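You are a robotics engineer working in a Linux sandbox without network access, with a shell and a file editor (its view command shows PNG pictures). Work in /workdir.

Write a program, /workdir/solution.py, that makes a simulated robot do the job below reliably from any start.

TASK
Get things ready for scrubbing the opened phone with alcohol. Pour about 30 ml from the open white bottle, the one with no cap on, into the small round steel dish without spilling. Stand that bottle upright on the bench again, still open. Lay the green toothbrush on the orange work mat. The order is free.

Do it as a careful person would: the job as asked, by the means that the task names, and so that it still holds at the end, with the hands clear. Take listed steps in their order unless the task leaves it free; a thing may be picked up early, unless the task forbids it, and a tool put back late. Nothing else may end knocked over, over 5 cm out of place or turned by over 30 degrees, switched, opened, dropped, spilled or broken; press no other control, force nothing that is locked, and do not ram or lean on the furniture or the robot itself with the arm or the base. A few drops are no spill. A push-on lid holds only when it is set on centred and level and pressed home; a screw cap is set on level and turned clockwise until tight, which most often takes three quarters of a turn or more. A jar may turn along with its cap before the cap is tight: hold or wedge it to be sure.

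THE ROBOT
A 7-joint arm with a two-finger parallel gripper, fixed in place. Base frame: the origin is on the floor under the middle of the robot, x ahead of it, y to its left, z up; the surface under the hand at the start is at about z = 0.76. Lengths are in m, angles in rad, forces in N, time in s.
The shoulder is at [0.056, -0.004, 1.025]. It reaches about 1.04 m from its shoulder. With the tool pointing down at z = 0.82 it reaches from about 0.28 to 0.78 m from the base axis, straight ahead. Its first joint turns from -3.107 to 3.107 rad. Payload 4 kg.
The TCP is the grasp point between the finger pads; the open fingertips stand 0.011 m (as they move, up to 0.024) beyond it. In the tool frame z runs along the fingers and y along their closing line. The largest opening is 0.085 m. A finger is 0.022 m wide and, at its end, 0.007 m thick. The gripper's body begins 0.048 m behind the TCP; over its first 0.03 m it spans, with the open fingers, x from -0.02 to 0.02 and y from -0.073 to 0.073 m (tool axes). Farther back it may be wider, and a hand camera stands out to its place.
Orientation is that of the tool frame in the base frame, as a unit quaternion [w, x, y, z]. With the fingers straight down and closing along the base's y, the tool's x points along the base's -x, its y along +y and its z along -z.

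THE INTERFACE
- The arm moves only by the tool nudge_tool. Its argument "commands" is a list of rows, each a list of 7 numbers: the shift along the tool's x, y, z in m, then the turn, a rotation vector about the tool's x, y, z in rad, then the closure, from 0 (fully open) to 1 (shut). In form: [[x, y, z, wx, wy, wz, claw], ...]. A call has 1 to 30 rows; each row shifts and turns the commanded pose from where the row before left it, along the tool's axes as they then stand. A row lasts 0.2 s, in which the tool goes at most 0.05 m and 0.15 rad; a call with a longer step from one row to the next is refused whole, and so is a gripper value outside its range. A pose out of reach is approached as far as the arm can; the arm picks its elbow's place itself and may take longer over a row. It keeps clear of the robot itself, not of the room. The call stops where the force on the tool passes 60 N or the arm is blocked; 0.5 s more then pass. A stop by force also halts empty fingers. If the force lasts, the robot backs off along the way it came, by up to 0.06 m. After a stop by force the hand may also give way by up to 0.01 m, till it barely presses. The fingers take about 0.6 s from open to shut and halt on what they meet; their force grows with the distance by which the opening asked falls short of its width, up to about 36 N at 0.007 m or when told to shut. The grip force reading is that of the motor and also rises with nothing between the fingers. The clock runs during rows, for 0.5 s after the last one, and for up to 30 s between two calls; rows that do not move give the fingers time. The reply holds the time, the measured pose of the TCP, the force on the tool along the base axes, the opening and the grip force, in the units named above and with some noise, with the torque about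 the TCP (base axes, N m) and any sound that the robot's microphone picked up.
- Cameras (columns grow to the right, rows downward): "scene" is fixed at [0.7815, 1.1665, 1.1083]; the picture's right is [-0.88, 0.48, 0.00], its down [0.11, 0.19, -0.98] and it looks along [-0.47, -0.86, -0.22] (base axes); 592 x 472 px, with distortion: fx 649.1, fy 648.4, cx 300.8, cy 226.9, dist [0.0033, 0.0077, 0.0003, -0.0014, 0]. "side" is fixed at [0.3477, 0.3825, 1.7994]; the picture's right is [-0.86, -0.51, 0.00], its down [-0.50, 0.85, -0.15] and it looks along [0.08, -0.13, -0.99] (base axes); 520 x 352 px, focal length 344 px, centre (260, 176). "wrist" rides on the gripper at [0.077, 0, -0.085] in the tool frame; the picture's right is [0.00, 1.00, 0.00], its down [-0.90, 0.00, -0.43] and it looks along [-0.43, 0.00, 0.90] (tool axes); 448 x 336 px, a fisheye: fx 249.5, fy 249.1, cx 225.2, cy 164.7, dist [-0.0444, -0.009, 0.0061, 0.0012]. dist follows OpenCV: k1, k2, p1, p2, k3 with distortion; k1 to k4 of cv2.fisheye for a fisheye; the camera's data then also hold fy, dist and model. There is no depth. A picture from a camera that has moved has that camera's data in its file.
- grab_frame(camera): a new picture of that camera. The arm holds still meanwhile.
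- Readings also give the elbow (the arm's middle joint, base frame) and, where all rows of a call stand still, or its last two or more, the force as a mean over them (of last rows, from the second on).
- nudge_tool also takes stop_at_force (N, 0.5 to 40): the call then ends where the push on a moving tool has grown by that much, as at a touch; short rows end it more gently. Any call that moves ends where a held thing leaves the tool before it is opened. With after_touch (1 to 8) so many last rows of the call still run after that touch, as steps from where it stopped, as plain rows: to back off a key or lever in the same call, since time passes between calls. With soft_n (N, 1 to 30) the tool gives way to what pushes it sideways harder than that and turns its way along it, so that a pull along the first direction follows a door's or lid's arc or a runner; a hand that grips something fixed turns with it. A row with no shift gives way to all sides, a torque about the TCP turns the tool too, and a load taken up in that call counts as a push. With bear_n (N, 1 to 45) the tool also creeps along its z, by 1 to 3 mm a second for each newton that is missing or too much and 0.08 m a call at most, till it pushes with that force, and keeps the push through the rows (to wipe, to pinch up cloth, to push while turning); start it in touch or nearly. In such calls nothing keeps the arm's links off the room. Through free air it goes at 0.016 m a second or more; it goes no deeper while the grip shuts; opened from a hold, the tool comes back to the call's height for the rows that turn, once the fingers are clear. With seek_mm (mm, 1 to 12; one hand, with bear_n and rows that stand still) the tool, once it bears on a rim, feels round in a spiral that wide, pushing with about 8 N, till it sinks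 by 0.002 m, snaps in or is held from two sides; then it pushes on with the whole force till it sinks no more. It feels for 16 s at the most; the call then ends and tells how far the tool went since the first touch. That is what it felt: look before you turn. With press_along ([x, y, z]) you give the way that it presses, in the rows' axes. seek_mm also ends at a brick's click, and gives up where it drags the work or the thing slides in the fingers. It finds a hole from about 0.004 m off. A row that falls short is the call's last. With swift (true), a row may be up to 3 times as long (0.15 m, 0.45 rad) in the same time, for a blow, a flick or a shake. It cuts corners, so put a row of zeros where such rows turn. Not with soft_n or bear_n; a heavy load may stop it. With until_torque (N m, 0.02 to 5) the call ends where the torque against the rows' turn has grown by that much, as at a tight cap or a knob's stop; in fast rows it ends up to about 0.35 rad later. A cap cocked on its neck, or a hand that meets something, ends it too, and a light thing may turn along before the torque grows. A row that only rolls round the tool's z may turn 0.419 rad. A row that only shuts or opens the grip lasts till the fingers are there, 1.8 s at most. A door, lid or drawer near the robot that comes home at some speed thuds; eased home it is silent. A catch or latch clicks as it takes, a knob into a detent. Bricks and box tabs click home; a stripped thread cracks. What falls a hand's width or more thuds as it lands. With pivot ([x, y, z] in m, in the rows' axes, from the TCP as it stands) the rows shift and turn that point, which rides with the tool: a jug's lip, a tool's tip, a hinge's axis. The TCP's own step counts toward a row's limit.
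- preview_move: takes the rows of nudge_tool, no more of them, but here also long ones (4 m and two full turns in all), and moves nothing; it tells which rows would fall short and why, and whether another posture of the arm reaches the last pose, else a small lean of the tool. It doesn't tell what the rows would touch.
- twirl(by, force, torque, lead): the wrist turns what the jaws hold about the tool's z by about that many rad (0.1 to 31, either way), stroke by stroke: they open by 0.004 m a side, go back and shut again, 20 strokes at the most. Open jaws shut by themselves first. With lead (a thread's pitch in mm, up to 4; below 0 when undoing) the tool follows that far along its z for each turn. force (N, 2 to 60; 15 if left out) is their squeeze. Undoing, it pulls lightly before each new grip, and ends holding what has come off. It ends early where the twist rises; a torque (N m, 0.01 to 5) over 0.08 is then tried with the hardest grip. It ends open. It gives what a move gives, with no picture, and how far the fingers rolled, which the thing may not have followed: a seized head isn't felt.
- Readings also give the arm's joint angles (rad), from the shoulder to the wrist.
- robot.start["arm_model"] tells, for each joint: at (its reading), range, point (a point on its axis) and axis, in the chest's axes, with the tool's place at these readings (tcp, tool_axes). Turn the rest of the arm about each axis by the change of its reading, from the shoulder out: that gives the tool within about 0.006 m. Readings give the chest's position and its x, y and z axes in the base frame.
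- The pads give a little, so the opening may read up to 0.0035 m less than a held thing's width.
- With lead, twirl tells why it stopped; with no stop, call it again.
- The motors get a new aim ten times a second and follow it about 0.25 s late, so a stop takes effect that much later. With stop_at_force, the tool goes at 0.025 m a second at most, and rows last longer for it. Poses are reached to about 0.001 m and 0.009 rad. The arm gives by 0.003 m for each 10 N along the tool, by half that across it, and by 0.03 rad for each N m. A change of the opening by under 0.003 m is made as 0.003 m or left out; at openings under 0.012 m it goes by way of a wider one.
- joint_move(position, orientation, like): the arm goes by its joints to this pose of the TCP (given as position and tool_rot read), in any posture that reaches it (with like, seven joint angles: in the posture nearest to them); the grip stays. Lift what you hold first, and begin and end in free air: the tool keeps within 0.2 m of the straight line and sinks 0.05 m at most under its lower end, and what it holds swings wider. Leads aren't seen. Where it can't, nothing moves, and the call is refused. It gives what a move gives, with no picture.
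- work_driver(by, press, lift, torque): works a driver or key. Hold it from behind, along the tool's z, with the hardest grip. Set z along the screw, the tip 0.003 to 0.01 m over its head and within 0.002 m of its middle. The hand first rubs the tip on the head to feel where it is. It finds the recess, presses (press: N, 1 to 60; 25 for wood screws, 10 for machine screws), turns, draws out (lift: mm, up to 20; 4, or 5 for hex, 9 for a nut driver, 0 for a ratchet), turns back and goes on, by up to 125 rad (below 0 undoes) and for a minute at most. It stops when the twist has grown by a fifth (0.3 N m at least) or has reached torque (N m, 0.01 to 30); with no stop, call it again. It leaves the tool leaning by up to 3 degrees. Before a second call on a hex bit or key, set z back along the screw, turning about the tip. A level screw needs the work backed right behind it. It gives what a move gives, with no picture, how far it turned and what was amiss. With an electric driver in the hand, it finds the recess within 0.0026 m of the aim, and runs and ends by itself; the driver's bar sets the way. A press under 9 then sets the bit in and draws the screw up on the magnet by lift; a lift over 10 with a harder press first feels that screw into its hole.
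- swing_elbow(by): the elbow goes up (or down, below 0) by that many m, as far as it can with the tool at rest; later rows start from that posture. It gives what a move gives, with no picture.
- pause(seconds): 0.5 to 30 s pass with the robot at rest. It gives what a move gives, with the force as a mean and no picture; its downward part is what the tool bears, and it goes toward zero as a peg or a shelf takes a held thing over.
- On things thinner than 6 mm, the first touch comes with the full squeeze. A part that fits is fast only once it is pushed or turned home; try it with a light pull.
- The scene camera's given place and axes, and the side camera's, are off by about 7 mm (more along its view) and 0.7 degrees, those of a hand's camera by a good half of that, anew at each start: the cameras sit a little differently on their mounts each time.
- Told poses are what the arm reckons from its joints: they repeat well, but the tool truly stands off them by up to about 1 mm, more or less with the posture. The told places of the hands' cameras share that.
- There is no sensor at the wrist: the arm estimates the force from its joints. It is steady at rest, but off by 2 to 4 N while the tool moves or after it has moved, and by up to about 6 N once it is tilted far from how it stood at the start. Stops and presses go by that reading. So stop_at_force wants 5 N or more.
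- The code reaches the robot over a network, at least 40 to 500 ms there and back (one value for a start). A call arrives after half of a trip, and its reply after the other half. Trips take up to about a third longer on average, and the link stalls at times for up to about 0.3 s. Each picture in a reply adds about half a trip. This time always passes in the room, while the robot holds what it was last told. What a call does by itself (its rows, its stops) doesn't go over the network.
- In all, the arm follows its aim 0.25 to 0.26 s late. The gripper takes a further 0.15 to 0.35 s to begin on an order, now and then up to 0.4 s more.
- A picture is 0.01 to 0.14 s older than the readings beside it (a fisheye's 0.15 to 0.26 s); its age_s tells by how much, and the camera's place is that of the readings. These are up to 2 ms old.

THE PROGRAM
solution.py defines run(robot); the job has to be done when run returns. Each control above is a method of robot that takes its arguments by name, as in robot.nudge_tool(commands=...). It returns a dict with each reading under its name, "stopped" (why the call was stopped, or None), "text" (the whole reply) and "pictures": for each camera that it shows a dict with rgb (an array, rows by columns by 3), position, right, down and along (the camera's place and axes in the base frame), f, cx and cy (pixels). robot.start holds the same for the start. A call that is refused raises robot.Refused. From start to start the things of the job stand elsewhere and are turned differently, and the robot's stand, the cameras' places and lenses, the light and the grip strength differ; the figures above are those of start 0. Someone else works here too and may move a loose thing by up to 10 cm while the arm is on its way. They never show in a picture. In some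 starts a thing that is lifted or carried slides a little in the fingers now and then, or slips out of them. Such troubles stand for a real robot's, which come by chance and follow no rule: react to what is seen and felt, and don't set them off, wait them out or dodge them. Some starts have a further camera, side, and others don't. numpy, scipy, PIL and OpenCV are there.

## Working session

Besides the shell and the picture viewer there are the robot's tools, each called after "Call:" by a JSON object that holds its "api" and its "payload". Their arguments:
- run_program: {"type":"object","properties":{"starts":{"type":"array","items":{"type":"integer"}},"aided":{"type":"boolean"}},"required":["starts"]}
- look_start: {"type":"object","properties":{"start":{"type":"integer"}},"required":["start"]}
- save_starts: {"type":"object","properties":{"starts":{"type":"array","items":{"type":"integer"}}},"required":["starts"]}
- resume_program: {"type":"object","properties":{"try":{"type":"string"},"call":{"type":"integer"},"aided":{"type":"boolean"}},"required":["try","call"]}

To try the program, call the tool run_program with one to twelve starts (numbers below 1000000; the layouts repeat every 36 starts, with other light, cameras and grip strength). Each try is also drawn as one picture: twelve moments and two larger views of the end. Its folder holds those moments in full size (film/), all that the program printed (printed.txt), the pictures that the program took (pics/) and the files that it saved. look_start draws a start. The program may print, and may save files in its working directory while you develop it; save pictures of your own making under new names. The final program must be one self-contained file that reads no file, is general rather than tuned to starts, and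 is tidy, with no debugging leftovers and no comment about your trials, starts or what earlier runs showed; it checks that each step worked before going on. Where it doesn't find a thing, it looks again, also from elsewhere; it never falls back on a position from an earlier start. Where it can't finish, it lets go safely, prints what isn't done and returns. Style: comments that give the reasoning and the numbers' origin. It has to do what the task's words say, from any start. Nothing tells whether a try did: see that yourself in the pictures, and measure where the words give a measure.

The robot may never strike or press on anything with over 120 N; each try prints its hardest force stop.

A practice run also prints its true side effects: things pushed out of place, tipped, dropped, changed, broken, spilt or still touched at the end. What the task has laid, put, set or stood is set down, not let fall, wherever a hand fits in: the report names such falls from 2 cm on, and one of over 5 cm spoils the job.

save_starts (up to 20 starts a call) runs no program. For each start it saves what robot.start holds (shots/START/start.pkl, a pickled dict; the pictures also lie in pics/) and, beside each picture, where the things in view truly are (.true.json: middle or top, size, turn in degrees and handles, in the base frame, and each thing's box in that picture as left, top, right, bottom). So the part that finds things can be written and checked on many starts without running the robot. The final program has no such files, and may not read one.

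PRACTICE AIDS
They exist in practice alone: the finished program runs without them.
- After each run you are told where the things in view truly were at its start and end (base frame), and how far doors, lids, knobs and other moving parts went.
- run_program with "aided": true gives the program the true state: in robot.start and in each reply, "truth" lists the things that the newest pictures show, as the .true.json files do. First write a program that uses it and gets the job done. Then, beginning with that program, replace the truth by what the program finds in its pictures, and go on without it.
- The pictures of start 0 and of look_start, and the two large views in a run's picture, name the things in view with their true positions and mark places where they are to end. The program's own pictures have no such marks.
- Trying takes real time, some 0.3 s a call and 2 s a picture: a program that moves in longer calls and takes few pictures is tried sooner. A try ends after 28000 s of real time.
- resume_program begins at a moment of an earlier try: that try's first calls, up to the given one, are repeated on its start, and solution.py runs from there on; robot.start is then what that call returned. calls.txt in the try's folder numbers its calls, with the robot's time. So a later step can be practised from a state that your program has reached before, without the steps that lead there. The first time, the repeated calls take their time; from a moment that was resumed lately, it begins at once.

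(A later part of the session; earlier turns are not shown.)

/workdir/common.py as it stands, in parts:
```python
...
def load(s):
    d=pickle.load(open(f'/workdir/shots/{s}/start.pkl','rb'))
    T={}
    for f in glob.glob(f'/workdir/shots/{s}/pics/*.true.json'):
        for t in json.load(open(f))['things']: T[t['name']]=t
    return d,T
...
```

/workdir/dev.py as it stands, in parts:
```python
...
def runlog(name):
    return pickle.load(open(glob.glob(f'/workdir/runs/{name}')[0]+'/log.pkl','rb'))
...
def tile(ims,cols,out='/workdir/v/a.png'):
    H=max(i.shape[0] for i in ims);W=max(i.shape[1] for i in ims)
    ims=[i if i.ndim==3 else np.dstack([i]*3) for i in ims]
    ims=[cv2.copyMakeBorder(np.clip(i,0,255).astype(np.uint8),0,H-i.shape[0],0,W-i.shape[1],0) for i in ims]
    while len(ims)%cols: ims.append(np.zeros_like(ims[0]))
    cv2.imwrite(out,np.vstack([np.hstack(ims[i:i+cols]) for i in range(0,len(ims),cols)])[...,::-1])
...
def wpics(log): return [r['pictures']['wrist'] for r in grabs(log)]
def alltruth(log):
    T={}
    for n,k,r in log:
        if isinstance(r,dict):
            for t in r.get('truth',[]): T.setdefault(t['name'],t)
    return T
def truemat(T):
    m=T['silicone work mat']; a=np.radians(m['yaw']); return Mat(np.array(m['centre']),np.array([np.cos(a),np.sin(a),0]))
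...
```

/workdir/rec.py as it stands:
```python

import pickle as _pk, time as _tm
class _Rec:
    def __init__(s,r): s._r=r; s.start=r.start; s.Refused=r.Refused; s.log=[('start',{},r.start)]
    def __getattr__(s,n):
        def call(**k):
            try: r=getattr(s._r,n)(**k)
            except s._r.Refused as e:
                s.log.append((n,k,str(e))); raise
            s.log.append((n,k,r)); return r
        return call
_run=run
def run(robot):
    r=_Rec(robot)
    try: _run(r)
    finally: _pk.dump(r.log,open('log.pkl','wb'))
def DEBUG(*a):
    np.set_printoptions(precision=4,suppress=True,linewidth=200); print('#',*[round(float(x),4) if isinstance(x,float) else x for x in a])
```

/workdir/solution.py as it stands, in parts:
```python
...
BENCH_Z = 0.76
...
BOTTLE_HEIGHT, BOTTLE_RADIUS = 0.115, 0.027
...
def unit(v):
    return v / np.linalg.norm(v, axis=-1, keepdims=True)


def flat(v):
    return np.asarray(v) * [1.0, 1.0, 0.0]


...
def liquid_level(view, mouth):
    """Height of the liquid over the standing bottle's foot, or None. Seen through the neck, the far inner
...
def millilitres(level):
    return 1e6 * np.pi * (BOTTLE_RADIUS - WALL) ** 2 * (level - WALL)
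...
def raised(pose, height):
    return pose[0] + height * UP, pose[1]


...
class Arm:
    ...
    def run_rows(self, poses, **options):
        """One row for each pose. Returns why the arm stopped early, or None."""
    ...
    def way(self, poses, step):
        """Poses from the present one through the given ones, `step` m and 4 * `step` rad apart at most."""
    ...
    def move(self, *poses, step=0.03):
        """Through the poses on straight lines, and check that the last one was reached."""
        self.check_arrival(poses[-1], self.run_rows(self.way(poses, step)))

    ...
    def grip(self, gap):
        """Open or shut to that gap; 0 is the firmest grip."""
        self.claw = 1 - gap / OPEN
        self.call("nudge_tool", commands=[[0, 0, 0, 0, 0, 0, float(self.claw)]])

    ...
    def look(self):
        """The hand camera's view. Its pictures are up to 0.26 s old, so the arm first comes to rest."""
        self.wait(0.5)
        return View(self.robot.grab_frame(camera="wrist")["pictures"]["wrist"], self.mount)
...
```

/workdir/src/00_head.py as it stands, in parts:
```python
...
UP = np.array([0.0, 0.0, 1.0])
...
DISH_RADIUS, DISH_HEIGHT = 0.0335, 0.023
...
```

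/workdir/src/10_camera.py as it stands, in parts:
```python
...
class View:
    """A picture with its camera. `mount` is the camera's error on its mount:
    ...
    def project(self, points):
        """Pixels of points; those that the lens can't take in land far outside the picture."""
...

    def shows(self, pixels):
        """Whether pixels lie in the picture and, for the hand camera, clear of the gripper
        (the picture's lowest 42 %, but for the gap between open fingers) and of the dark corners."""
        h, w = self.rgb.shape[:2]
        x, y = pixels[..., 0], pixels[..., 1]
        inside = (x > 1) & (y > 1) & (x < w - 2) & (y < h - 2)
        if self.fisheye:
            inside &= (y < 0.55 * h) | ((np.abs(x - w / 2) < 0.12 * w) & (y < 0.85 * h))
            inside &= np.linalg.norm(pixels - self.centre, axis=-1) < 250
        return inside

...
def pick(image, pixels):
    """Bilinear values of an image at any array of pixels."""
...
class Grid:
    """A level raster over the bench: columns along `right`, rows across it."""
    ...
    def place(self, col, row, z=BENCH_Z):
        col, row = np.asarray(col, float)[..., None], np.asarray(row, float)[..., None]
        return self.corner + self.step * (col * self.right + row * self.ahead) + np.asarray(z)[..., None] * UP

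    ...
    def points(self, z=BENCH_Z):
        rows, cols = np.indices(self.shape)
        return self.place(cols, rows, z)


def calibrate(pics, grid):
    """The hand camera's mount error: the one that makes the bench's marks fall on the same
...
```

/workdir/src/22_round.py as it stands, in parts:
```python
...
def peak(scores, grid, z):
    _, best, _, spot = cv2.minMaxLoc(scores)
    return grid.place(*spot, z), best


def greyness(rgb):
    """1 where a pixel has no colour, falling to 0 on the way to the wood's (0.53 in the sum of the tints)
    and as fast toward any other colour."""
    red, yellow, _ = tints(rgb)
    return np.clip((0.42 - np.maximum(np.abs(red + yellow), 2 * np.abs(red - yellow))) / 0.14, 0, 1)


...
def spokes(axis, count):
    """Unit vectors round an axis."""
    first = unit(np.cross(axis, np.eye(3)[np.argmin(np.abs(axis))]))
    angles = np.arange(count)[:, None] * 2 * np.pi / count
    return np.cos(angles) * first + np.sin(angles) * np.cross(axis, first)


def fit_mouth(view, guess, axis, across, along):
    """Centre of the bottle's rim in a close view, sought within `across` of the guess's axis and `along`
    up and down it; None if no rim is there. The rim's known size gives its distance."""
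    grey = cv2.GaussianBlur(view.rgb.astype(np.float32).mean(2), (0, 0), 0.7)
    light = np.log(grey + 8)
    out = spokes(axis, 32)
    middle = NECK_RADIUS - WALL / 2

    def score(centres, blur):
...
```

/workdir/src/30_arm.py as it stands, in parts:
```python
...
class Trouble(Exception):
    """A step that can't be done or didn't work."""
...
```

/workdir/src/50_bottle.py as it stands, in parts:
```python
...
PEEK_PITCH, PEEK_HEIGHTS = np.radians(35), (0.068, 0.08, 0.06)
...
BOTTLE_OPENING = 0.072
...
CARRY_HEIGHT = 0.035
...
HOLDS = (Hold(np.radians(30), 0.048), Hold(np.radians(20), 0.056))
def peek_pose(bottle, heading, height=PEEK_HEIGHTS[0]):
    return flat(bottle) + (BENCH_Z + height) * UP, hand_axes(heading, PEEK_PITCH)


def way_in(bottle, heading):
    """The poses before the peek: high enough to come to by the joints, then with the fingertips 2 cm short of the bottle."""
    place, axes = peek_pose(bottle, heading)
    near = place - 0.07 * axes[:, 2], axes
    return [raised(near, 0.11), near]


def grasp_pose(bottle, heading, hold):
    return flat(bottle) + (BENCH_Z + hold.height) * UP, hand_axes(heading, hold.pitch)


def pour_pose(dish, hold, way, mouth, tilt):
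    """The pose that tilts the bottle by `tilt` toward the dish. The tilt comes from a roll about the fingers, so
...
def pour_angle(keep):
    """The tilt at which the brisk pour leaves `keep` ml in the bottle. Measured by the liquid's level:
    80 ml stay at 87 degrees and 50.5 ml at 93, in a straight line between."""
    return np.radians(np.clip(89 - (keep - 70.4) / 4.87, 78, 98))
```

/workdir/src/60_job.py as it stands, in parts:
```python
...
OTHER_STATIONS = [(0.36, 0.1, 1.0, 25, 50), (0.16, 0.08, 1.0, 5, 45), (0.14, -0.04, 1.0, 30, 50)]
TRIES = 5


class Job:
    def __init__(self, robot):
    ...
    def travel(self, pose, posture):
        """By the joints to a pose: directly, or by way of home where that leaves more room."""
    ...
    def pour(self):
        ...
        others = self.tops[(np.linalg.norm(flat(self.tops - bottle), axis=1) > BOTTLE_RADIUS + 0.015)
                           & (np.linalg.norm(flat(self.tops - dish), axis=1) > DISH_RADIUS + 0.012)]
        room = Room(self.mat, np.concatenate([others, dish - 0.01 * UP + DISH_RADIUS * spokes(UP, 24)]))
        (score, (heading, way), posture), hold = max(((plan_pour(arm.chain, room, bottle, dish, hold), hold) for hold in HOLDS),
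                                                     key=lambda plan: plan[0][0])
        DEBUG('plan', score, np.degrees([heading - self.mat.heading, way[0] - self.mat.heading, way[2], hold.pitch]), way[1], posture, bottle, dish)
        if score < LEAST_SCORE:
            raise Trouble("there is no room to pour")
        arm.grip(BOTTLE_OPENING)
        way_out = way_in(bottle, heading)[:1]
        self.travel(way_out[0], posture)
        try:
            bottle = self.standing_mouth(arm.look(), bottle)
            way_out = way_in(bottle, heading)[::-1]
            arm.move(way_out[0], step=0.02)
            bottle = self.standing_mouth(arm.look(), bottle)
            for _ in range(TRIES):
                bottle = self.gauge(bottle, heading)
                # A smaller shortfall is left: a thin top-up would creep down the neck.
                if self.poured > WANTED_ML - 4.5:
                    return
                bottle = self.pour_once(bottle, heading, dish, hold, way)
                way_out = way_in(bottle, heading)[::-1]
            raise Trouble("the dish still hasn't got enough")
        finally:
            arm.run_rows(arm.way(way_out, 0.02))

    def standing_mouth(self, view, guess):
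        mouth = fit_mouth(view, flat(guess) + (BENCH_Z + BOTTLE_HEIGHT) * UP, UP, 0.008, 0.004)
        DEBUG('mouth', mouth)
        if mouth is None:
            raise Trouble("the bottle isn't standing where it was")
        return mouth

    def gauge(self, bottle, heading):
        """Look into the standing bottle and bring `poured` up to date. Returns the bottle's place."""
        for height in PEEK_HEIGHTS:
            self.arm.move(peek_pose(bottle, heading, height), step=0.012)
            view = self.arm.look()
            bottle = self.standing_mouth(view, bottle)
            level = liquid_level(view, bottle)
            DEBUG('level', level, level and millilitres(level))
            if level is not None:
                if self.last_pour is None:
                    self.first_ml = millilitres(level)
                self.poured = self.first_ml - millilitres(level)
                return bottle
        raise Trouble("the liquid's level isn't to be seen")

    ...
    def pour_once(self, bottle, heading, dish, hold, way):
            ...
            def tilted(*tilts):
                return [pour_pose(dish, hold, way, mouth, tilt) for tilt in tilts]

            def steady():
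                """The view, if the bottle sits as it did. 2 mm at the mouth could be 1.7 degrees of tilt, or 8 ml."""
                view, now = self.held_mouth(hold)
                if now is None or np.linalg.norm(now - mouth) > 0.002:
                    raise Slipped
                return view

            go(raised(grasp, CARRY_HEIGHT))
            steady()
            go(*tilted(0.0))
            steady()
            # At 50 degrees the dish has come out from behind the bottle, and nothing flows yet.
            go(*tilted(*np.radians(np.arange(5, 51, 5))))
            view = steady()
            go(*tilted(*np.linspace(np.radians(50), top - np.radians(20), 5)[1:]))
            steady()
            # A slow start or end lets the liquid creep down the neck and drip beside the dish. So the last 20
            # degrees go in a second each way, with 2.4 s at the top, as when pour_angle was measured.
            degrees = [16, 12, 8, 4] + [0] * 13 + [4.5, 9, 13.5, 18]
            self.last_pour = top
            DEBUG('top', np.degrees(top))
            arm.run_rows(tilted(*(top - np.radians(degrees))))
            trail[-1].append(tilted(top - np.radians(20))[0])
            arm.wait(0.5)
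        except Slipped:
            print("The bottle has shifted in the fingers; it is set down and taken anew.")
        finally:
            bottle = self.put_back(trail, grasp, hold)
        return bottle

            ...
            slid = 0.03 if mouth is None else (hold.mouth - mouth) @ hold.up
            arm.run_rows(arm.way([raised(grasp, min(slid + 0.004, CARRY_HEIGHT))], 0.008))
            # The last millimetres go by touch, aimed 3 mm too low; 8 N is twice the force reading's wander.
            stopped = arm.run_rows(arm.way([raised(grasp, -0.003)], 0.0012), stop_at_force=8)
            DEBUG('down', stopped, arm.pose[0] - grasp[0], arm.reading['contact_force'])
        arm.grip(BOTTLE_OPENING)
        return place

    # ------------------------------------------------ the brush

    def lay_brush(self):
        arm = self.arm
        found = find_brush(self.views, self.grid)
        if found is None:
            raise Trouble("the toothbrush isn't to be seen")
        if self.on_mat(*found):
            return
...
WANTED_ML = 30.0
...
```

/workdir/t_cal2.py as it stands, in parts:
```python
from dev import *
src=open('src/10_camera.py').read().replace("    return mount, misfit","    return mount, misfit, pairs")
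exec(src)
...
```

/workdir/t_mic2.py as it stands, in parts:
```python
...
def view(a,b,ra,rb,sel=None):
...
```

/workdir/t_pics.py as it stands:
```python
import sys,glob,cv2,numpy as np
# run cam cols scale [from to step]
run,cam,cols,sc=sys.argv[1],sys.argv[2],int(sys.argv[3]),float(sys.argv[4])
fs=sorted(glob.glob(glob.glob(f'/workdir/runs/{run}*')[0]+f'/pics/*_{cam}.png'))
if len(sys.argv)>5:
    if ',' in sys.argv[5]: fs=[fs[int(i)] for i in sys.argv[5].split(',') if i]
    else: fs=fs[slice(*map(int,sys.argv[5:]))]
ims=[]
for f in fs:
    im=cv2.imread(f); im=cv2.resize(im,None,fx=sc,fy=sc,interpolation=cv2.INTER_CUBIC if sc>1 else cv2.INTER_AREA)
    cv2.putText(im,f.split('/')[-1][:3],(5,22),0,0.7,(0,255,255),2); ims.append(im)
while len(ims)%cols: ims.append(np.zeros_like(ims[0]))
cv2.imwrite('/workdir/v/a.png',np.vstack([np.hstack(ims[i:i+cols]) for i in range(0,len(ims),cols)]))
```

Call:
{"api": "run_program", "payload": {"starts": [0,21], "aided": true}}

```text
start 0: the program ran to its end; ended at 155 s after 90 calls; force stops 0; side effects: none; picture: runs/014_start0/film.png
truly, at the start (base frame, m): alcohol refill bottle middle [0.597, 0.478, 0.817], turned 101.0 degrees; steel dish middle [0.516, 0.574, 0.771], turned 35.0 degrees; repair bench top [0.63, 0.572, 0.76], turned -45.0 degrees; cleaning toothbrush middle [0.409, 0.407, 0.766], turned -109.0 degrees; silicone work mat middle [0.285, 0.52, 0.761], turned -47.0 degrees; bath start button middle [0.614, -0.034, 0.81], slid to -0.0 (shut 0.0, open 0.002); small display middle [0.526, 0.112, 0.761], turned -44.0 degrees; bath lid middle [0.694, -0.064, 0.848], turned to -0.0 degrees (shut 0.0, open 100.0); large data plug middle [0.447, -0.1, 0.763], turned -45.0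 degrees; booster button middle [0.479, -0.192, 0.784], slid to -0.0 (shut 0.0, open 0.002); small data plug middle [0.386, -0.161, 0.763], turned -45.0 degrees; ultrasonic bath middle [0.68, -0.051, 0.802], turned -135.0 degrees; heating plate dial middle [0.735, 0.107, 0.821], turned to 0.0 degrees (shut 0.0, open 180.0); battery booster middle [0.534, -0.201, 0.774], turned -135.0 degrees; black data lead middle [0.318, -0.031, 0.715]; button phone board middle [0.495, 0.273, 0.768], turned -51.0 degrees
truly, at the end (base frame, m): alcohol refill bottle middle [0.599, 0.479, 0.817], turned 102.0 degrees; steel dish middle [0.516, 0.574, 0.771], turned 35.0 degrees; repair bench top [0.63, 0.572, 0.76], turned -45.0 degrees; cleaning toothbrush middle [0.334, 0.466, 0.767], turned -112.0 degrees; silicone work mat middle [0.285, 0.52, 0.761], turned -47.0 degrees; phone main board middle [0.288, 0.505, 0.763], turned -28.0 degrees; charging board middle [0.338, 0.412, 0.763], turned -117.0 degrees; zoom knob middle [0.177, 0.525, 1.045], turned to 0.0 degrees (shut 0.0, open 270.0); tin lid middle [0.414, 0.567, 0.77], turned -45.0 degrees; focus knob middle [0.299, 0.679, 0.995], turned to -2.5 degrees (shut -180.0, open 180.0); solder paste tin middle [0.414, 0.567, 0.766], turned -45.0 degrees; microscope head middle [0.168, 0.596, 1.034], slid to -0.0003 (shut -0.02, open 0.02); phone battery middle [0.239, 0.584, 0.766], turned -51.0 degrees; opened phone middle [0.227, 0.573, 0.765], turned -51.0 degrees; spout cap middle [0.435, 0.69, 0.867], turned -45.0 degrees; syringe plunger middle [0.473, 0.334, 0.771], slid to 0.0 (shut 0.0, open 0.019)
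truly, parts that move: bath start button slides from 0 (shut) to 2 (open) mm: -0 at the start, -0 to -0 on the way, -0 at the end; bath lid turns from 0 (shut) to 100 (open) degrees: -0 at the start, -0 to -0 on the way, -0 at the end; booster button slides from 0 (shut) to 2 (open) mm: -0 at the start, -0 to -0 on the way, -0 at the end; heating plate dial turns from 0 (shut) to 180 (open) degrees: 0 at the start, 0 to 0 on the way, 0 at the end; zoom knob turns from 0 (shut) to 270 (open) degrees: 0 at the start, 0 to 0 on the way, 0 at the end; syringe plunger slides from 0 (shut) to 19 (open) mm: 0 at the start, 0 to 0 on the way, 0 at the end; microscope head slides from -20 (shut) to 20 (open) mm: -0.3 at the start, -0.3 to -0.3 on the way, -0.3 at the end; focus knob turns from -180 (shut) to 180 (open) degrees: -2.5 at the start, -2.5 to -2.5 on the way, -2.5 at the end
# plan 0.023 [30.  22.5 35.  30. ] -1 [-0.1836  0.8774 -1.      1.6496 -0.0873  0.2219  1.016 ] [0.5973 0.4776 0.875 ] [0.5158 0.5738 0.783 ]
# mouth [0.5972 0.4764 0.88  ]
# mouth [0.5979 0.4776 0.8767]
# mouth [0.5979 0.4777 0.8767]
# level 0.052 102.1522
# held [ 0.0017  0.0015 -0.0008] 0.0527
# held [ 0.0019  0.0018 -0.0008] 0.0527
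# held [ 0.0016  0.0018 -0.0003] 0.0527
# held [ 0.0016  0.0011 -0.0003] 0.0527
# held [ 0.0015  0.0012 -0.0006] 0.0527
# top 88.6402
# held [ 0.0017  0.0018 -0.0007] 0.0527
# down None [0.0007 0.0006 0.    ] [-2.5, -5.1, 2.3]
# mouth [0.6002 0.478  0.8768]
# level 0.0345 66.6827
Poured 35 ml into the dish; the bottle stands on the bench again.
# brush (array([0.4072, 0.4076, 0.    ]), array([0.3253, 0.9456, 0.    ])) [0.3324 0.4691 0.    ] [0.3746 0.9272 0.    ] 0.0291 (1, 1) [ 0.3782  0.8226 -1.      1.3024  0.6813  1.3679 -0.1152]
# below (array([0.4077, 0.409 , 0.    ]), array([0.324, 0.946, 0.   ]))
# line 1.0
# gap 0.0109 [-0.8, -1.7, -1.6]
# gap 0.0109 [-0.1, -1.6, -2.1]
# gap 0.0109 [0.0, -1.5, -1.0]
# gap 0.0109 [-0.3, 0.3, -0.6]
# below (array([0.3331, 0.4681, 0.    ]), array([0.3691, 0.9294, 0.    ]))
The toothbrush lies on the mat.

start 21: the program ran to its end; ended at 162 s after 108 calls; force stops 0; side effects: none; picture: runs/014_start21/film.png
truly, at the start (base frame, m): alcohol refill bottle middle [0.563, 0.432, 0.817], turned -126.0 degrees; steel dish middle [0.383, 0.564, 0.771], turned -134.0 degrees; repair bench top [0.63, 0.502, 0.76], turned -45.0 degrees; cleaning toothbrush middle [0.409, 0.336, 0.766], turned -109.0 degrees; silicone work mat middle [0.285, 0.449, 0.761], turned -47.0 degrees; syringe plunger middle [0.473, 0.263, 0.771], slid to 0.0 (shut 0.0, open 0.019); zoom knob middle [0.177, 0.455, 1.045], turned to 0.0 degrees (shut 0.0, open 270.0); flux syringe middle [0.54, 0.296, 0.77], turned 27.0 degrees; foam gasket middle [0.461, 0.249, 0.76], turned -64.0 degrees; plastic opening wedge middle [0.531, 0.328, 0.762], turned -57.0 degrees; charging board middle [0.338, 0.341, 0.763], turned -117.0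 degrees; button phone board middle [0.495, 0.203, 0.768], turned -51.0 degrees; button phone housing middle [0.476, 0.211, 0.763], turned -62.0 degrees; focus knob middle [0.299, 0.608, 0.995], turned to -2.5 degrees (shut -180.0, open 180.0); tin lid middle [0.414, 0.496, 0.77], turned -45.0 degrees; solder paste tin middle [0.414, 0.496, 0.766], turned -45.0 degrees
truly, at the end (base frame, m): alcohol refill bottle middle [0.565, 0.433, 0.817], turned -134.0 degrees; steel dish middle [0.383, 0.564, 0.771], turned -134.0 degrees; repair bench top [0.63, 0.502, 0.76], turned -45.0 degrees; cleaning toothbrush middle [0.334, 0.396, 0.767], turned -112.0 degrees; silicone work mat middle [0.285, 0.449, 0.761], turned -47.0 degrees; zoom knob middle [0.177, 0.455, 1.045], turned to 0.0 degrees (shut 0.0, open 270.0); charging board middle [0.338, 0.341, 0.763], turned -117.0 degrees; phone main board middle [0.288, 0.435, 0.763], turned -28.0 degrees; tin lid middle [0.414, 0.496, 0.77], turned -45.0 degrees; focus knob middle [0.299, 0.608, 0.995], turned to -2.5 degrees (shut -180.0, open 180.0); solder paste tin middle [0.414, 0.496, 0.766], turned -45.0 degrees; microscope head middle [0.168, 0.525, 1.034], slid to -0.0003 (shut -0.02, open 0.02); phone battery middle [0.239, 0.513, 0.766], turned -51.0 degrees; opened phone middle [0.227, 0.503, 0.765], turned -51.0 degrees; spout cap middle [0.435, 0.619, 0.867], turned -45.0 degrees; syringe plunger middle [0.473, 0.263, 0.771], slid to 0.0 (shut 0.0, open 0.019)
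truly, parts that move: syringe plunger slides from 0 (shut) to 19 (open) mm: 0 at the start, 0 to 0 on the way, 0 at the end; zoom knob turns from 0 (shut) to 270 (open) degrees: 0 at the start, 0 to 0 on the way, 0 at the end; focus knob turns from -180 (shut) to 180 (open) degrees: -2.5 at the start, -2.5 to -2.5 on the way, -2.5 at the end; microscope head slides from -20 (shut) to 20 (open) mm: -0.3 at the start, -0.3 to -0.3 on the way, -0.3 at the end; heating plate dial turns from 0 (shut) to 180 (open) degrees: 0 at the start, 0 to 0 on the way, 0 at the end; heating plate button slides from 0 (shut) to 2 (open) mm: -0 at the start, -0 to -0 on the way, -0 at the end; bottle side slides from 0 (shut) to 5 (open) mm: -0 at the start, -0 to -0 on the way, -0 at the end; tweezers leg turns from 0 (shut) to 5 (open) degrees: -0 at the start, -0 to -0 on the way, -0 at the end
# plan 0.0093 [ 75. 105.  20.  20.] 1 [-0.0334  1.2069 -1.      0.7646 -0.0556  1.4331  1.5881] [0.5626 0.4318 0.875 ] [0.3833 0.5626 0.783 ]
# mouth [0.5632 0.4328 0.8725]
# mouth [0.564  0.4318 0.8763]
# mouth [0.5639 0.4317 0.8761]
# level 0.0533 104.6858
# held [ 0.0005 -0.0001 -0.0008] 0.0529
# held [ 0.0006  0.0004 -0.0009] 0.0529
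# held [-0.0005  0.0004 -0.0025] 0.0512
The bottle has shifted in the fingers; it is set down and taken anew.
# held [-0.0002  0.0002 -0.0026] 0.0512
# down None [ 0.     -0.0004  0.0007] [1.9, 2.0, 3.4]
# mouth [0.5646 0.4308 0.8759]
# level 0.0535 105.1925
# held [ 0.0005  0.0005 -0.001 ] 0.0512
# held [ 0.0006  0.0006 -0.0012] 0.0512
# held [ 0.0005  0.0007 -0.001 ] 0.0512
# held [ 0.0006  0.0014 -0.001 ] 0.0512
# held [ 0.0006  0.0011 -0.0012] 0.0512
# top 88.0159
# held [-0.0065  0.0006 -0.0062] 0.0512
# down stopped in row 7: the force on the tool changed by as much as was asked; the commanded pose now lies on the row's line, as far along as the tool got [0.0007 0.0003 0.0074] [2.8, 1.9, -1.7]
# mouth [0.5652 0.4319 0.8757]
# level 0.0365 70.7364
Poured 34 ml into the dish; the bottle stands on the bench again.
# brush (array([0.4057, 0.3365, 0.    ]), array([0.3281, 0.9446, 0.    ])) [0.3308 0.3967 0.    ] [0.3746 0.9272 0.    ] 0.029 (1, 1) [ 0.2036  0.7088 -1.      1.509   0.6125  1.2618 -0.0468]
# below (array([0.4064, 0.338 , 0.    ]), array([0.3251, 0.9457, 0.    ]))
# line 1.0
# gap 0.0112 [0.4, 0.0, 1.1]
# gap 0.0112 [0.2, 0.5, 0.2]
# gap 0.0112 [0.2, 0.0, 0.8]
# gap 0.0112 [0.5, 0.6, 0.7]
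# below (array([0.331 , 0.3973, 0.    ]), array([0.3732, 0.9278, 0.    ]))
The toothbrush lies on the mat.
```

```bash
cd /workdir && cat > t_tilt.py <<'E'
exec(open('dev.py').read())
for name in sys.argv[1:]:
    log=runlog(name); print(name); last=None
    for i,(n,k,r) in enumerate(log):
        if not isinstance(r,dict): continue
        if 'position' in r: last=r
        if n=='grab_frame' and .045<last['finger_gap']<.058:
            w,x,y,z=last['tool_rot']; R=Rot.from_quat([x,y,z,w]).as_matrix(); p=np.array(last['position'])
            b=[t for t in r.get('truth',[]) if t['name']=='alcohol refill bottle']
            print(i,'t %.1f'%last['clock'],'tilts30/20 %.2f %.2f'%tuple(np.degrees(np.arccos((R@h.up)[2])) for h in HOLDS),R.T@UP, b and (R.T@(b[0]['centre']-p)*1000).round(1),b and {a:v for a,v in b[0].items() if a in('tilt','foot_top_z','size')},last['contact_force'])
E
python t_tilt.py 014_start0 014_start21; python - <<'E'
import pickle
log=pickle.load(open('/workdir/runs/014_start0/log.pkl','rb'))
for n,k,r in log[36:60]:
    print(n,len(k.get('commands',[])),r.get('clock'),r.get('tool_rot'),r.get('joint angles'))
print(log[50][2]['text'][:900])
E
python t_pics.py 014_start0 wrist 4 0.75 11 23 1
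```

```text
014_start0
46 t 76.4 tilts30/20 0.10 9.90 [ 0.8669 -0.0005 -0.4986] [ 8.9 -0.2 -4.9] {'size': [0.054, 0.054, 0.115], 'tilt': 0, 'foot_top_z': [0.76, 0.875]} [-4.5, -4.2, 0.7]
49 t 79.6 tilts30/20 0.13 9.87 [ 0.8672  0.0003 -0.498 ] [ 8.6  0.6 -4.7] {'size': [0.054, 0.054, 0.115], 'tilt': 0, 'foot_top_z': [0.795, 0.91]} [-3.1, -2.0, -2.3]
52 t 83.2 tilts30/20 0.26 10.16 [ 0.8646 -0.0035 -0.5025] [ 8.5  0.6 -3.7] {'size': [0.054, 0.054, 0.115], 'tilt': 0, 'foot_top_z': [0.793, 0.909]} [-4.0, -2.3, -2.3]
55 t 89.7 tilts30/20 50.17 54.34 [ 0.4169  0.7167 -0.559 ] [ 8.8 -0.5 -4.3] {'size': [0.054, 0.054, 0.115], 'tilt': 50, 'foot_top_z': [0.784, 0.916]} [-1.6, -2.8, -1.0]
58 t 93.8 tilts30/20 68.44 73.56 [ 0.091   0.8114 -0.5773] [ 8.9 -0.9 -4.2] {'size': [0.054, 0.054, 0.115], 'tilt': 68, 'foot_top_z': [0.782, 0.894]} [-2.2, -2.2, 0.8]
64 t 110.3 tilts30/20 0.29 9.84 [ 0.8675  0.0041 -0.4975] [ 9.  -0.  -4.6] {'size': [0.054, 0.054, 0.115], 'tilt': 0, 'foot_top_z': [0.794, 0.909]} [-1.3, -3.5, -1.3]
014_start21
45 t 63.0 tilts30/20 9.82 0.28 [ 0.9386 -0.0036 -0.345 ] [1.3 0.2 0.6] {'size': [0.054, 0.054, 0.115], 'tilt': 0, 'foot_top_z': [0.76, 0.875]} [3.2, 2.6, -1.9]
48 t 65.4 tilts30/20 10.19 0.26 [ 0.9408  0.003  -0.339 ] [1.6 0.6 0.3] {'size': [0.054, 0.054, 0.115], 'tilt': 0, 'foot_top_z': [0.794, 0.91]} [2.1, 2.7, -2.7]
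51 t 70.4 tilts30/20 9.87 0.16 [ 0.9389 -0.0016 -0.3442] [ 0.8 -0.3 -1. ] {'size': [0.054, 0.054, 0.115], 'tilt': 1, 'foot_top_z': [0.793, 0.909]} [2.8, 1.9, -2.7]
54 t 75.4 tilts30/20 10.29 0.37 [ 0.9414  0.0039 -0.3372] [ 0.8  0.6 -0.6] {'size': [0.054, 0.054, 0.115], 'tilt': 1, 'foot_top_z': [0.794, 0.91]} [2.4, 2.7, -2.3]
64 t 87.5 tilts30/20 9.55 0.48 [ 0.9369  0.0025 -0.3495] [ 1.4 -0.   1.1] {'size': [0.054, 0.054, 0.115], 'tilt': 0, 'foot_top_z': [0.76, 0.875]} [2.8, 2.6, -1.1]
67 t 89.8 tilts30/20 10.41 0.48 [ 0.9421 -0.0045 -0.3353] [1.8 0.4 0.5] {'size': [0.054, 0.054, 0.115], 'tilt': 1, 'foot_top_z': [0.794, 0.91]} [2.1, 2.7, -3.1]
70 t 94.9 tilts30/20 9.84 0.17 [ 0.9387  0.0009 -0.3446] [2.  0.4 0.9] {'size': [0.054, 0.054, 0.115], 'tilt': 0, 'foot_top_z': [0.793, 0.909]} [2.5, 2.3, -4.0]
73 t 100.8 tilts30/20 48.77 49.74 [ 0.5626 -0.7518 -0.3438] [ 2.  -0.1  0.6] {'size': [0.054, 0.054, 0.115], 'tilt': 50, 'foot_top_z': [0.792, 0.913]} [3.2, 2.4, -3.3]
76 t 104.3 tilts30/20 66.18 68.34 [ 0.2672 -0.8998 -0.3448] [1.9 0.1 0.4] {'size': [0.054, 0.054, 0.115], 'tilt': 68, 'foot_top_z': [0.793, 0.889]} [1.9, 1.6, -2.8]
82 t 121.7 tilts30/20 10.40 0.41 [ 0.9421  0.0008 -0.3354] [-5.   0.1 -0.6] {'size': [0.054, 0.054, 0.115], 'tilt': 5, 'foot_top_z': [0.787, 0.907]} [1.8, 2.8, -2.6]
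grab_frame 0 None None None
nudge_tool 6 66.6 [-0.276, 0.711, 0.528, 0.373] [-0.173, 1.112, -0.976, 1.714, 0.052, 0.019, 1.072]
pause 0 67.9 [-0.276, 0.711, 0.528, 0.373] [-0.173, 1.11, -0.974, 1.716, 0.052, 0.019, 1.072]
grab_frame 0 None None None
nudge_tool 6 70.3 [-0.275, 0.713, 0.529, 0.369] [-0.019, 1.203, -0.906, 1.564, 0.054, 0.009, 1.058]
pause 0 71.6 [-0.274, 0.713, 0.529, 0.369] [-0.019, 1.201, -0.906, 1.564, 0.054, 0.007, 1.058]
grab_frame 0 None None None
nudge_tool 2 73.2 [-0.296, 0.697, 0.512, 0.405] [-0.084, 1.344, -0.998, 1.599, 0.14, -0.103, 1.126]
nudge_tool 1 75.2 [-0.296, 0.697, 0.513, 0.404] [-0.086, 1.346, -1.0, 1.599, 0.141, -0.101, 1.126]
pause 0 76.4 [-0.297, 0.697, 0.513, 0.403] [-0.086, 1.346, -1.0, 1.599, 0.141, -0.101, 1.126]
grab_frame 0 None None None
nudge_tool 3 78.3 [-0.298, 0.695, 0.516, 0.402] [-0.087, 1.267, -1.005, 1.606, 0.115, -0.058, 1.093]
pause 0 79.6 [-0.298, 0.696, 0.515, 0.403] [-0.087, 1.269, -1.007, 1.606, 0.115, -0.059, 1.093]
grab_frame 0 None None None
nudge_tool 5 81.8 [-0.27, 0.73, 0.468, 0.419] [0.134, 1.199, -0.885, 1.604, -0.103, -0.284, 1.054]
pause 0 83.2 [-0.271, 0.73, 0.468, 0.419] [0.134, 1.201, -0.885, 1.602, -0.103, -0.281, 1.054]
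grab_frame 0 None None None
nudge_tool 20 88.4 [-0.023, 0.406, 0.784, 0.469] [0.297, 1.077, -0.634, 1.511, 0.323, -0.173, 1.454]
pause 0 89.7 [-0.023, 0.406, 0.784, 0.469] [0.297, 1.077, -0.634, 1.511, 0.323, -0.173, 1.454]
grab_frame 0 None None None
nudge_tool 8 92.6 [0.072, 0.236, 0.857, 0.453] [0.368, 1.073, -0.553, 1.463, 0.511, -0.148, 1.621]
pause 0 93.8 [0.072, 0.236, 0.856, 0.454] [0.368, 1.072, -0.553, 1.463, 0.511, -0.148, 1.621]
grab_frame 0 None None None
nudge_tool 21 99.3 [0.084, 0.215, 0.861, 0.454] [0.377, 1.07, -0.534, 1.468, 0.55, -0.166, 1.62]
clock: 81.8
position: [0.5863, 0.541, 0.8422]
tool_rot: [-0.27, 0.73, 0.468, 0.419]
contact_force: [-3.1, -2.8, -2.9]
torque: [0.53, -0.22, -0.15]
finger_gap: 0.0527
grip_force: 35.3
joint angles: [0.134, 1.199, -0.885, 1.604, -0.103, -0.284, 1.054]
elbow: [0.448, 0.0439, 1.182]
joints allow a turn about the tool's z of: [6.109, -5.411]
chest position: [-0.0001, -0.0, 1.0248]
chest axes: [[1.0, 0.0, 0.0], [0.0, 1.0, 0.0], [0.0, 0.0, 1.0]]
```

View /workdir/v/a.png

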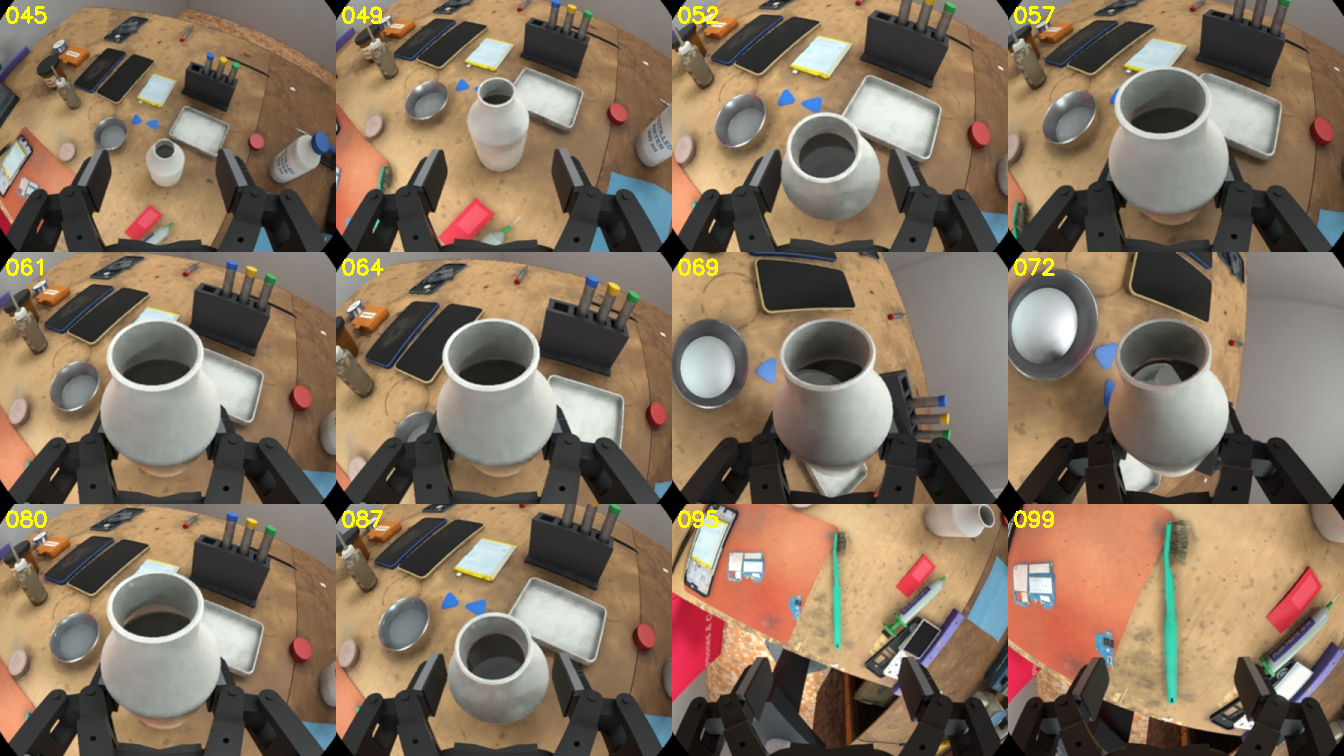

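```bash
cd /workdir && python - <<'E'
s=open('src/10_camera.py').read()
s=s.replace('''    def shows(self, pixels):
        """Whether pixels lie in the picture and, for the hand camera, clear of the gripper
        (the picture's lowest 42 %, but for the gap between open fingers) and of the dark corners."""''','''    def shows(self, pixels, fingers=0.55):
        """Whether pixels lie in the picture and, for the hand camera, clear of the dark corners and of the
        open gripper, which begins at that share of the picture's height but for the gap between its fingers."""''').replace("(y < 0.55 * h)","(y < fingers * h)")
open('src/10_camera.py','w').write(s)
s=open('src/22_round.py').read()
s=s.replace('''def fit_mouth(''','''def fit_dish(view, guess):
    """Centre of the dish's rim in the view from the tilted hand, if it is within 12 mm of the guess; else None."""
    grid = Grid(guess, (0.025, 0.025), 0.001)
    centres, out, grey = grid.points(guess[2])[:, :, None], spokes(UP, 48), greyness(view.rgb)
    inside, outside = (view.project(centres + (DISH_RADIUS + more) * out) for more in (-0.0015, 0.0025))
    # With the fingers shut on the bottle, the picture is free down to 68 % of its height at both sides.
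    seen = view.shows(inside, 0.68) & view.shows(outside, 0.68)
    steps = ((pick(grey, inside) - pick(grey, outside)) * seen).sum(-1) / np.maximum(seen.sum(-1), len(out) / 2)
    centre, score = peak(cv2.GaussianBlur(steps, (0, 0), 1), grid, guess[2])
    DEBUG('dishfit', score, centre - guess)
    return centre if score > 0.4 else None


def fit_mouth(''')
open('src/22_round.py','w').write(s)
s=open('src/60_job.py').read()
s=s.replace('''            view = steady()
''','''            dish = fit_dish(steady(), dish)
            if dish is None:
                raise Trouble("the dish isn't where it was")
''').replace('''            self.last_pour = top
''','''            self.last_pour = top
            trail.append([arm.pose])
''').replace('''            trail[-1].append(tilted(top - np.radians(20))[0])
''','')
open('src/60_job.py','w').write(s)
s=open('src/50_bottle.py').read()
s=s.replace("89 - (keep - 70.4) / 4.87","89 - (keep - 65.5) / 4.87")
open('src/50_bottle.py','w').write(s)
s=open('dev.py').read()
s+='''
def DEBUG(*a): print('#',*a)
def mount_of(log):
    P=wpics(log); mat=truemat(alltruth(log))
    return calibrate([P[i] for i in (0,1,4,7)],Grid(mat.place(.18,.13,0),(.62,.56),.00125,mat.right))[0]
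'''
open('dev.py','w').write(s)
E
cat > t_fd.py <<'E'
exec(open('dev.py').read())
ims=[]
for name,idx in (('014_start0',[55,58]),('014_start21',[73,76])):
    log=runlog(name); m=mount_of(log); D=np.array(alltruth(log)['steel dish']['centre']); D[2]=.783
    for i in idx:
        v=View(log[i][2]['pictures']['wrist'],m); c=fit_dish(v,D)
        for d in ([.02,0,0],[0,.02,0],[-.03,0,0],[0,-.03,0]): fit_dish(v,D+d)
        im=v.rgb.copy()
        for p in v.project(c+DISH_RADIUS*spokes(UP,48)): cv2.circle(im,tuple(np.round(p).astype(int)),1,(255,0,0),-1)
        ims+=[im,255*greyness(v.rgb)]
tile(ims,4)
E
python t_fd.py
```

```text
# dishfit 0.8016149665071928 [0.0005 0.0005 0.    ]
# dishfit 0.16356094751068095 [-0.0125  0.0035  0.    ]
# dishfit 0.16475120262954468 [ 0.0015 -0.0125  0.    ]
# dishfit 0.08723816882635706 [ 0.0115 -0.0035  0.    ]
# dishfit 0.09707438771662096 [-0.0045  0.0115  0.    ]
# dishfit 0.7780248761193502 [0.0005 0.0015 0.    ]
# dishfit 0.16035088835246739 [-0.0125  0.0015  0.    ]
# dishfit 0.17353666584569202 [-0.0075 -0.0125  0.    ]
# dishfit 0.10658918045517692 [ 0.0115 -0.0055  0.    ]
# dishfit 0.12991213232651927 [-0.0015  0.0115  0.    ]
# dishfit 0.8782610082142487 [ 0.0025 -0.0005  0.    ]
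# dishfit 0.23041501300193615 [-0.0125 -0.0015  0.    ]
# dishfit 0.17010732711713197 [-0.0045 -0.0125  0.    ]
# dishfit 0.0430970524334831 [0.0115 0.0085 0.    ]
# dishfit 0.11534372265677846 [0.0005 0.0115 0.    ]
# dishfit 0.7998437930382328 [ 0.0025 -0.0005  0.    ]
# dishfit 0.3462904550721419 [-0.0125 -0.0015  0.    ]
# dishfit 0.1348996882379016 [-0.0055 -0.0125  0.    ]
# dishfit 0.05352220996575934 [ 0.0115 -0.0105  0.    ]
# dishfit 0.08125576122359651 [-0.0065  0.0115  0.    ]
```

View /workdir/v/a.png

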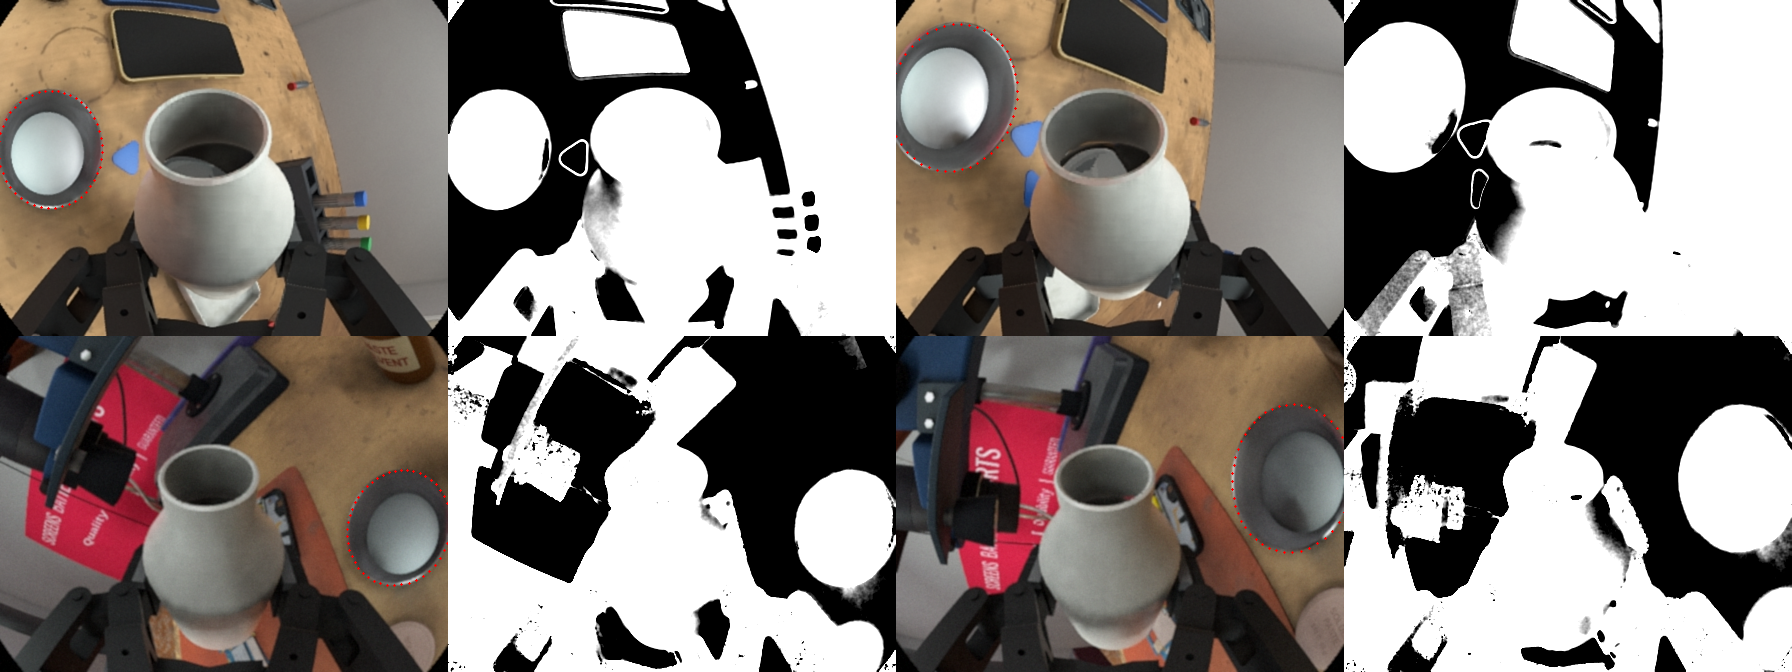

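```bash
cd /workdir && python - <<'E'
s=open('src/60_job.py').read()
a=s.index("        arm.grip(BOTTLE_OPENING)\n        way_out"); b=s.index("    # ------------------------------------------------ the brush")
s=s[:a]+'''        arm.grip(BOTTLE_OPENING)
        self.travel(way_in(bottle, heading)[0], posture)
        # The bottle is looked at again at each stage, since it may have been moved meanwhile.
        bottle = self.standing_mouth(arm.look(), bottle)
        try:
            arm.move(way_in(bottle, heading)[1], step=0.02)
            bottle = self.standing_mouth(arm.look(), bottle)
            for _ in range(TRIES):
                bottle = self.gauge(bottle, heading)
                # A smaller shortfall is left: a thin top-up would creep down the neck.
                if self.poured > WANTED_ML - 5:
                    return
                bottle = self.pour_once(bottle, heading, dish, hold, way)
            raise Trouble("the dish still hasn't got enough")
        finally:
            place, axes = arm.pose
            back = place - 0.07 * axes[:, 2], axes
            arm.run_rows(arm.way([back, raised(back, max(0, FREE_Z - back[0][2]))], 0.02))

    def standing_mouth(self, view, guess):
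        mouth = fit_mouth(view, flat(guess) + (BENCH_Z + BOTTLE_HEIGHT) * UP, UP, 0.008, 0.004)
        if mouth is None:
            raise Trouble("the bottle isn't standing where it was")
        return mouth

    def gauge(self, bottle, heading):
        """Look into the standing bottle and bring `poured` up to date. Returns the bottle's place."""
        amounts = []
        for height in PEEK_HEIGHTS:
            self.arm.move(peek_pose(bottle, heading, height), step=0.012)
            view = self.arm.look()
            bottle = self.standing_mouth(view, bottle)
            level = liquid_level(view, bottle)
            DEBUG('level', bottle[2], level and millilitres(level))
            if level is None:
                continue
            # A glint could pass for the liquid's edge, but not at the same level from two heights.
            alike = [ml for ml in amounts if abs(ml - millilitres(level)) < 2.5]
            amounts.append(millilitres(level))
            if alike:
                now = (alike[0] + amounts[-1]) / 2
                if self.last_tilt is None:
                    self.first_ml = now
                self.poured = self.first_ml - now
                return bottle
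        raise Trouble("the liquid's level isn't to be seen")

    def holds_bottle(self):
        return abs(self.arm.gap - 2 * BOTTLE_RADIUS) < 0.006

    def held_mouth(self, view, hold):
        """The centre of the held bottle's rim in the tool frame, or None."""
        place, axes = self.arm.pose
        # A bottle slides down, not up: the search covers 8 mm above to 32 mm below its proper place.
        mouth = fit_mouth(view, place + axes @ (hold.mouth - 0.012 * hold.up), axes @ hold.up, 0.01, 0.02)
        DEBUG('held', None if mouth is None else 1000 * (axes.T @ (mouth - place) - hold.mouth), self.arm.gap)
        return None if mouth is None else axes.T @ (mouth - place)

    def pour_once(self, bottle, heading, dish, hold, way):
        """Take the bottle, pour, and stand it on the bench again. Returns its place."""
        arm = self.arm
        top = pour_angle(self.first_ml - WANTED_ML)
        if self.last_tilt is not None:
            # A top-up goes beyond the last tilt by as much as that fell short.
            top += self.last_tilt - pour_angle(self.first_ml - self.poured)
        grasp = grasp_pose(bottle, heading, hold)
        arm.move(grasp, step=0.012)
        trail = []

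        def tilted(degrees):
            return [pour_pose(dish, hold, way, mouth, tilt) for tilt in np.radians(degrees)]

        def carry(*poses):
            """Move, and check that the bottle sits as it did: 2 mm at its mouth could be 1.7 degrees of tilt, or 8 ml."""
            trail.extend(poses)
            arm.move(*poses, step=0.015)
            view = arm.look()
            now = self.held_mouth(view, hold)
            if now is None or np.linalg.norm(now - mouth) > 0.002:
                raise Slipped
            return view

        try:
            arm.grip(0)
            mouth = self.held_mouth(arm.look(), hold) if self.holds_bottle() else None
            if mouth is None or np.linalg.norm(mouth - hold.mouth) > 0.006:
                raise Trouble("the fingers didn't close on the bottle as they should")
            carry(raised(grasp, CARRY_HEIGHT))
            carry(*tilted([0]))
            # 20 degrees short of the top nothing flows yet, and the dish is in view beside the bottle.
            dish = fit_dish(carry(*tilted(np.linspace(0, top - 20, 18)[1:])), dish)
            if dish is None:
                raise Trouble("the dish isn't where it was")
            # A slow start or end lets the liquid creep down the neck and drip beside the dish. So the last 20
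            # degrees take a second each way, with 2.4 s at the top, as when pour_angle was measured.
            self.last_tilt = top
            DEBUG('top', top)
            arm.run_rows(tilted(top - np.array([20, 20, 16, 12, 8, 4] + [0] * 13 + [4.5, 9, 13.5, 18])))
        except Slipped:
            print("The bottle has shifted in the fingers; it is set down and taken anew.")
        finally:
            if trail and self.holds_bottle():
                bottle = self.put_back(trail, grasp, hold)
            arm.grip(BOTTLE_OPENING)
        return bottle

    def put_back(self, trail, grasp, hold):
        """Carry the bottle back along the trail and stand it where it was. Returns its place."""
        arm = self.arm
        arm.run_rows(arm.way(trail[::-1], 0.015))
        mouth = self.held_mouth(arm.look(), hold)
        # The foot may hang lower by as much as the mouth has shifted.
        hang = 0.03 if mouth is None else np.linalg.norm(mouth - hold.mouth)
        # Should something have been put in its place, the way by which the hand came is free.
        for back in (0, 0.08):
            pose = grasp[0] - back * unit(flat(grasp[1][:, 2])), grasp[1]
            arm.run_rows(arm.way([raised(grasp, CARRY_HEIGHT), raised(pose, CARRY_HEIGHT)], 0.01))
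            # Down by touch, aimed 3 mm too low. 8 N is twice the force reading's wander.
            arm.run_rows(arm.way([raised(pose, -0.003)], 0.0015), stop_at_force=8)
            DEBUG('down', bool(arm.reading['stopped']), 1000 * (arm.pose[0] - pose[0]), arm.reading['contact_force'])
            if arm.pose[0][2] - pose[0][2] < hang + 0.008 or not self.holds_bottle():
                break
        return pose[0]

'''+s[b:]
s=s.replace("self.last_pour","self.last_tilt").replace("TRIES = 5\n","TRIES = 5\n# From this height on the hand is over all that stands on the bench.\nFREE_Z = 0.978\n")
open('src/60_job.py','w').write(s)
s=open('src/50_bottle.py').read()
s=s.replace("return np.radians(np.clip(89 - (keep - 65.5) / 4.87, 78, 98))","return np.clip(89 - (keep - 65.5) / 4.87, 78, 98)")
open('src/50_bottle.py','w').write(s)
E
sed -i 's/precision=4/precision=3/' rec.py; cat src/*.py rec.py > solution.py; python -c "import solution"
```

```text
(no output)
```

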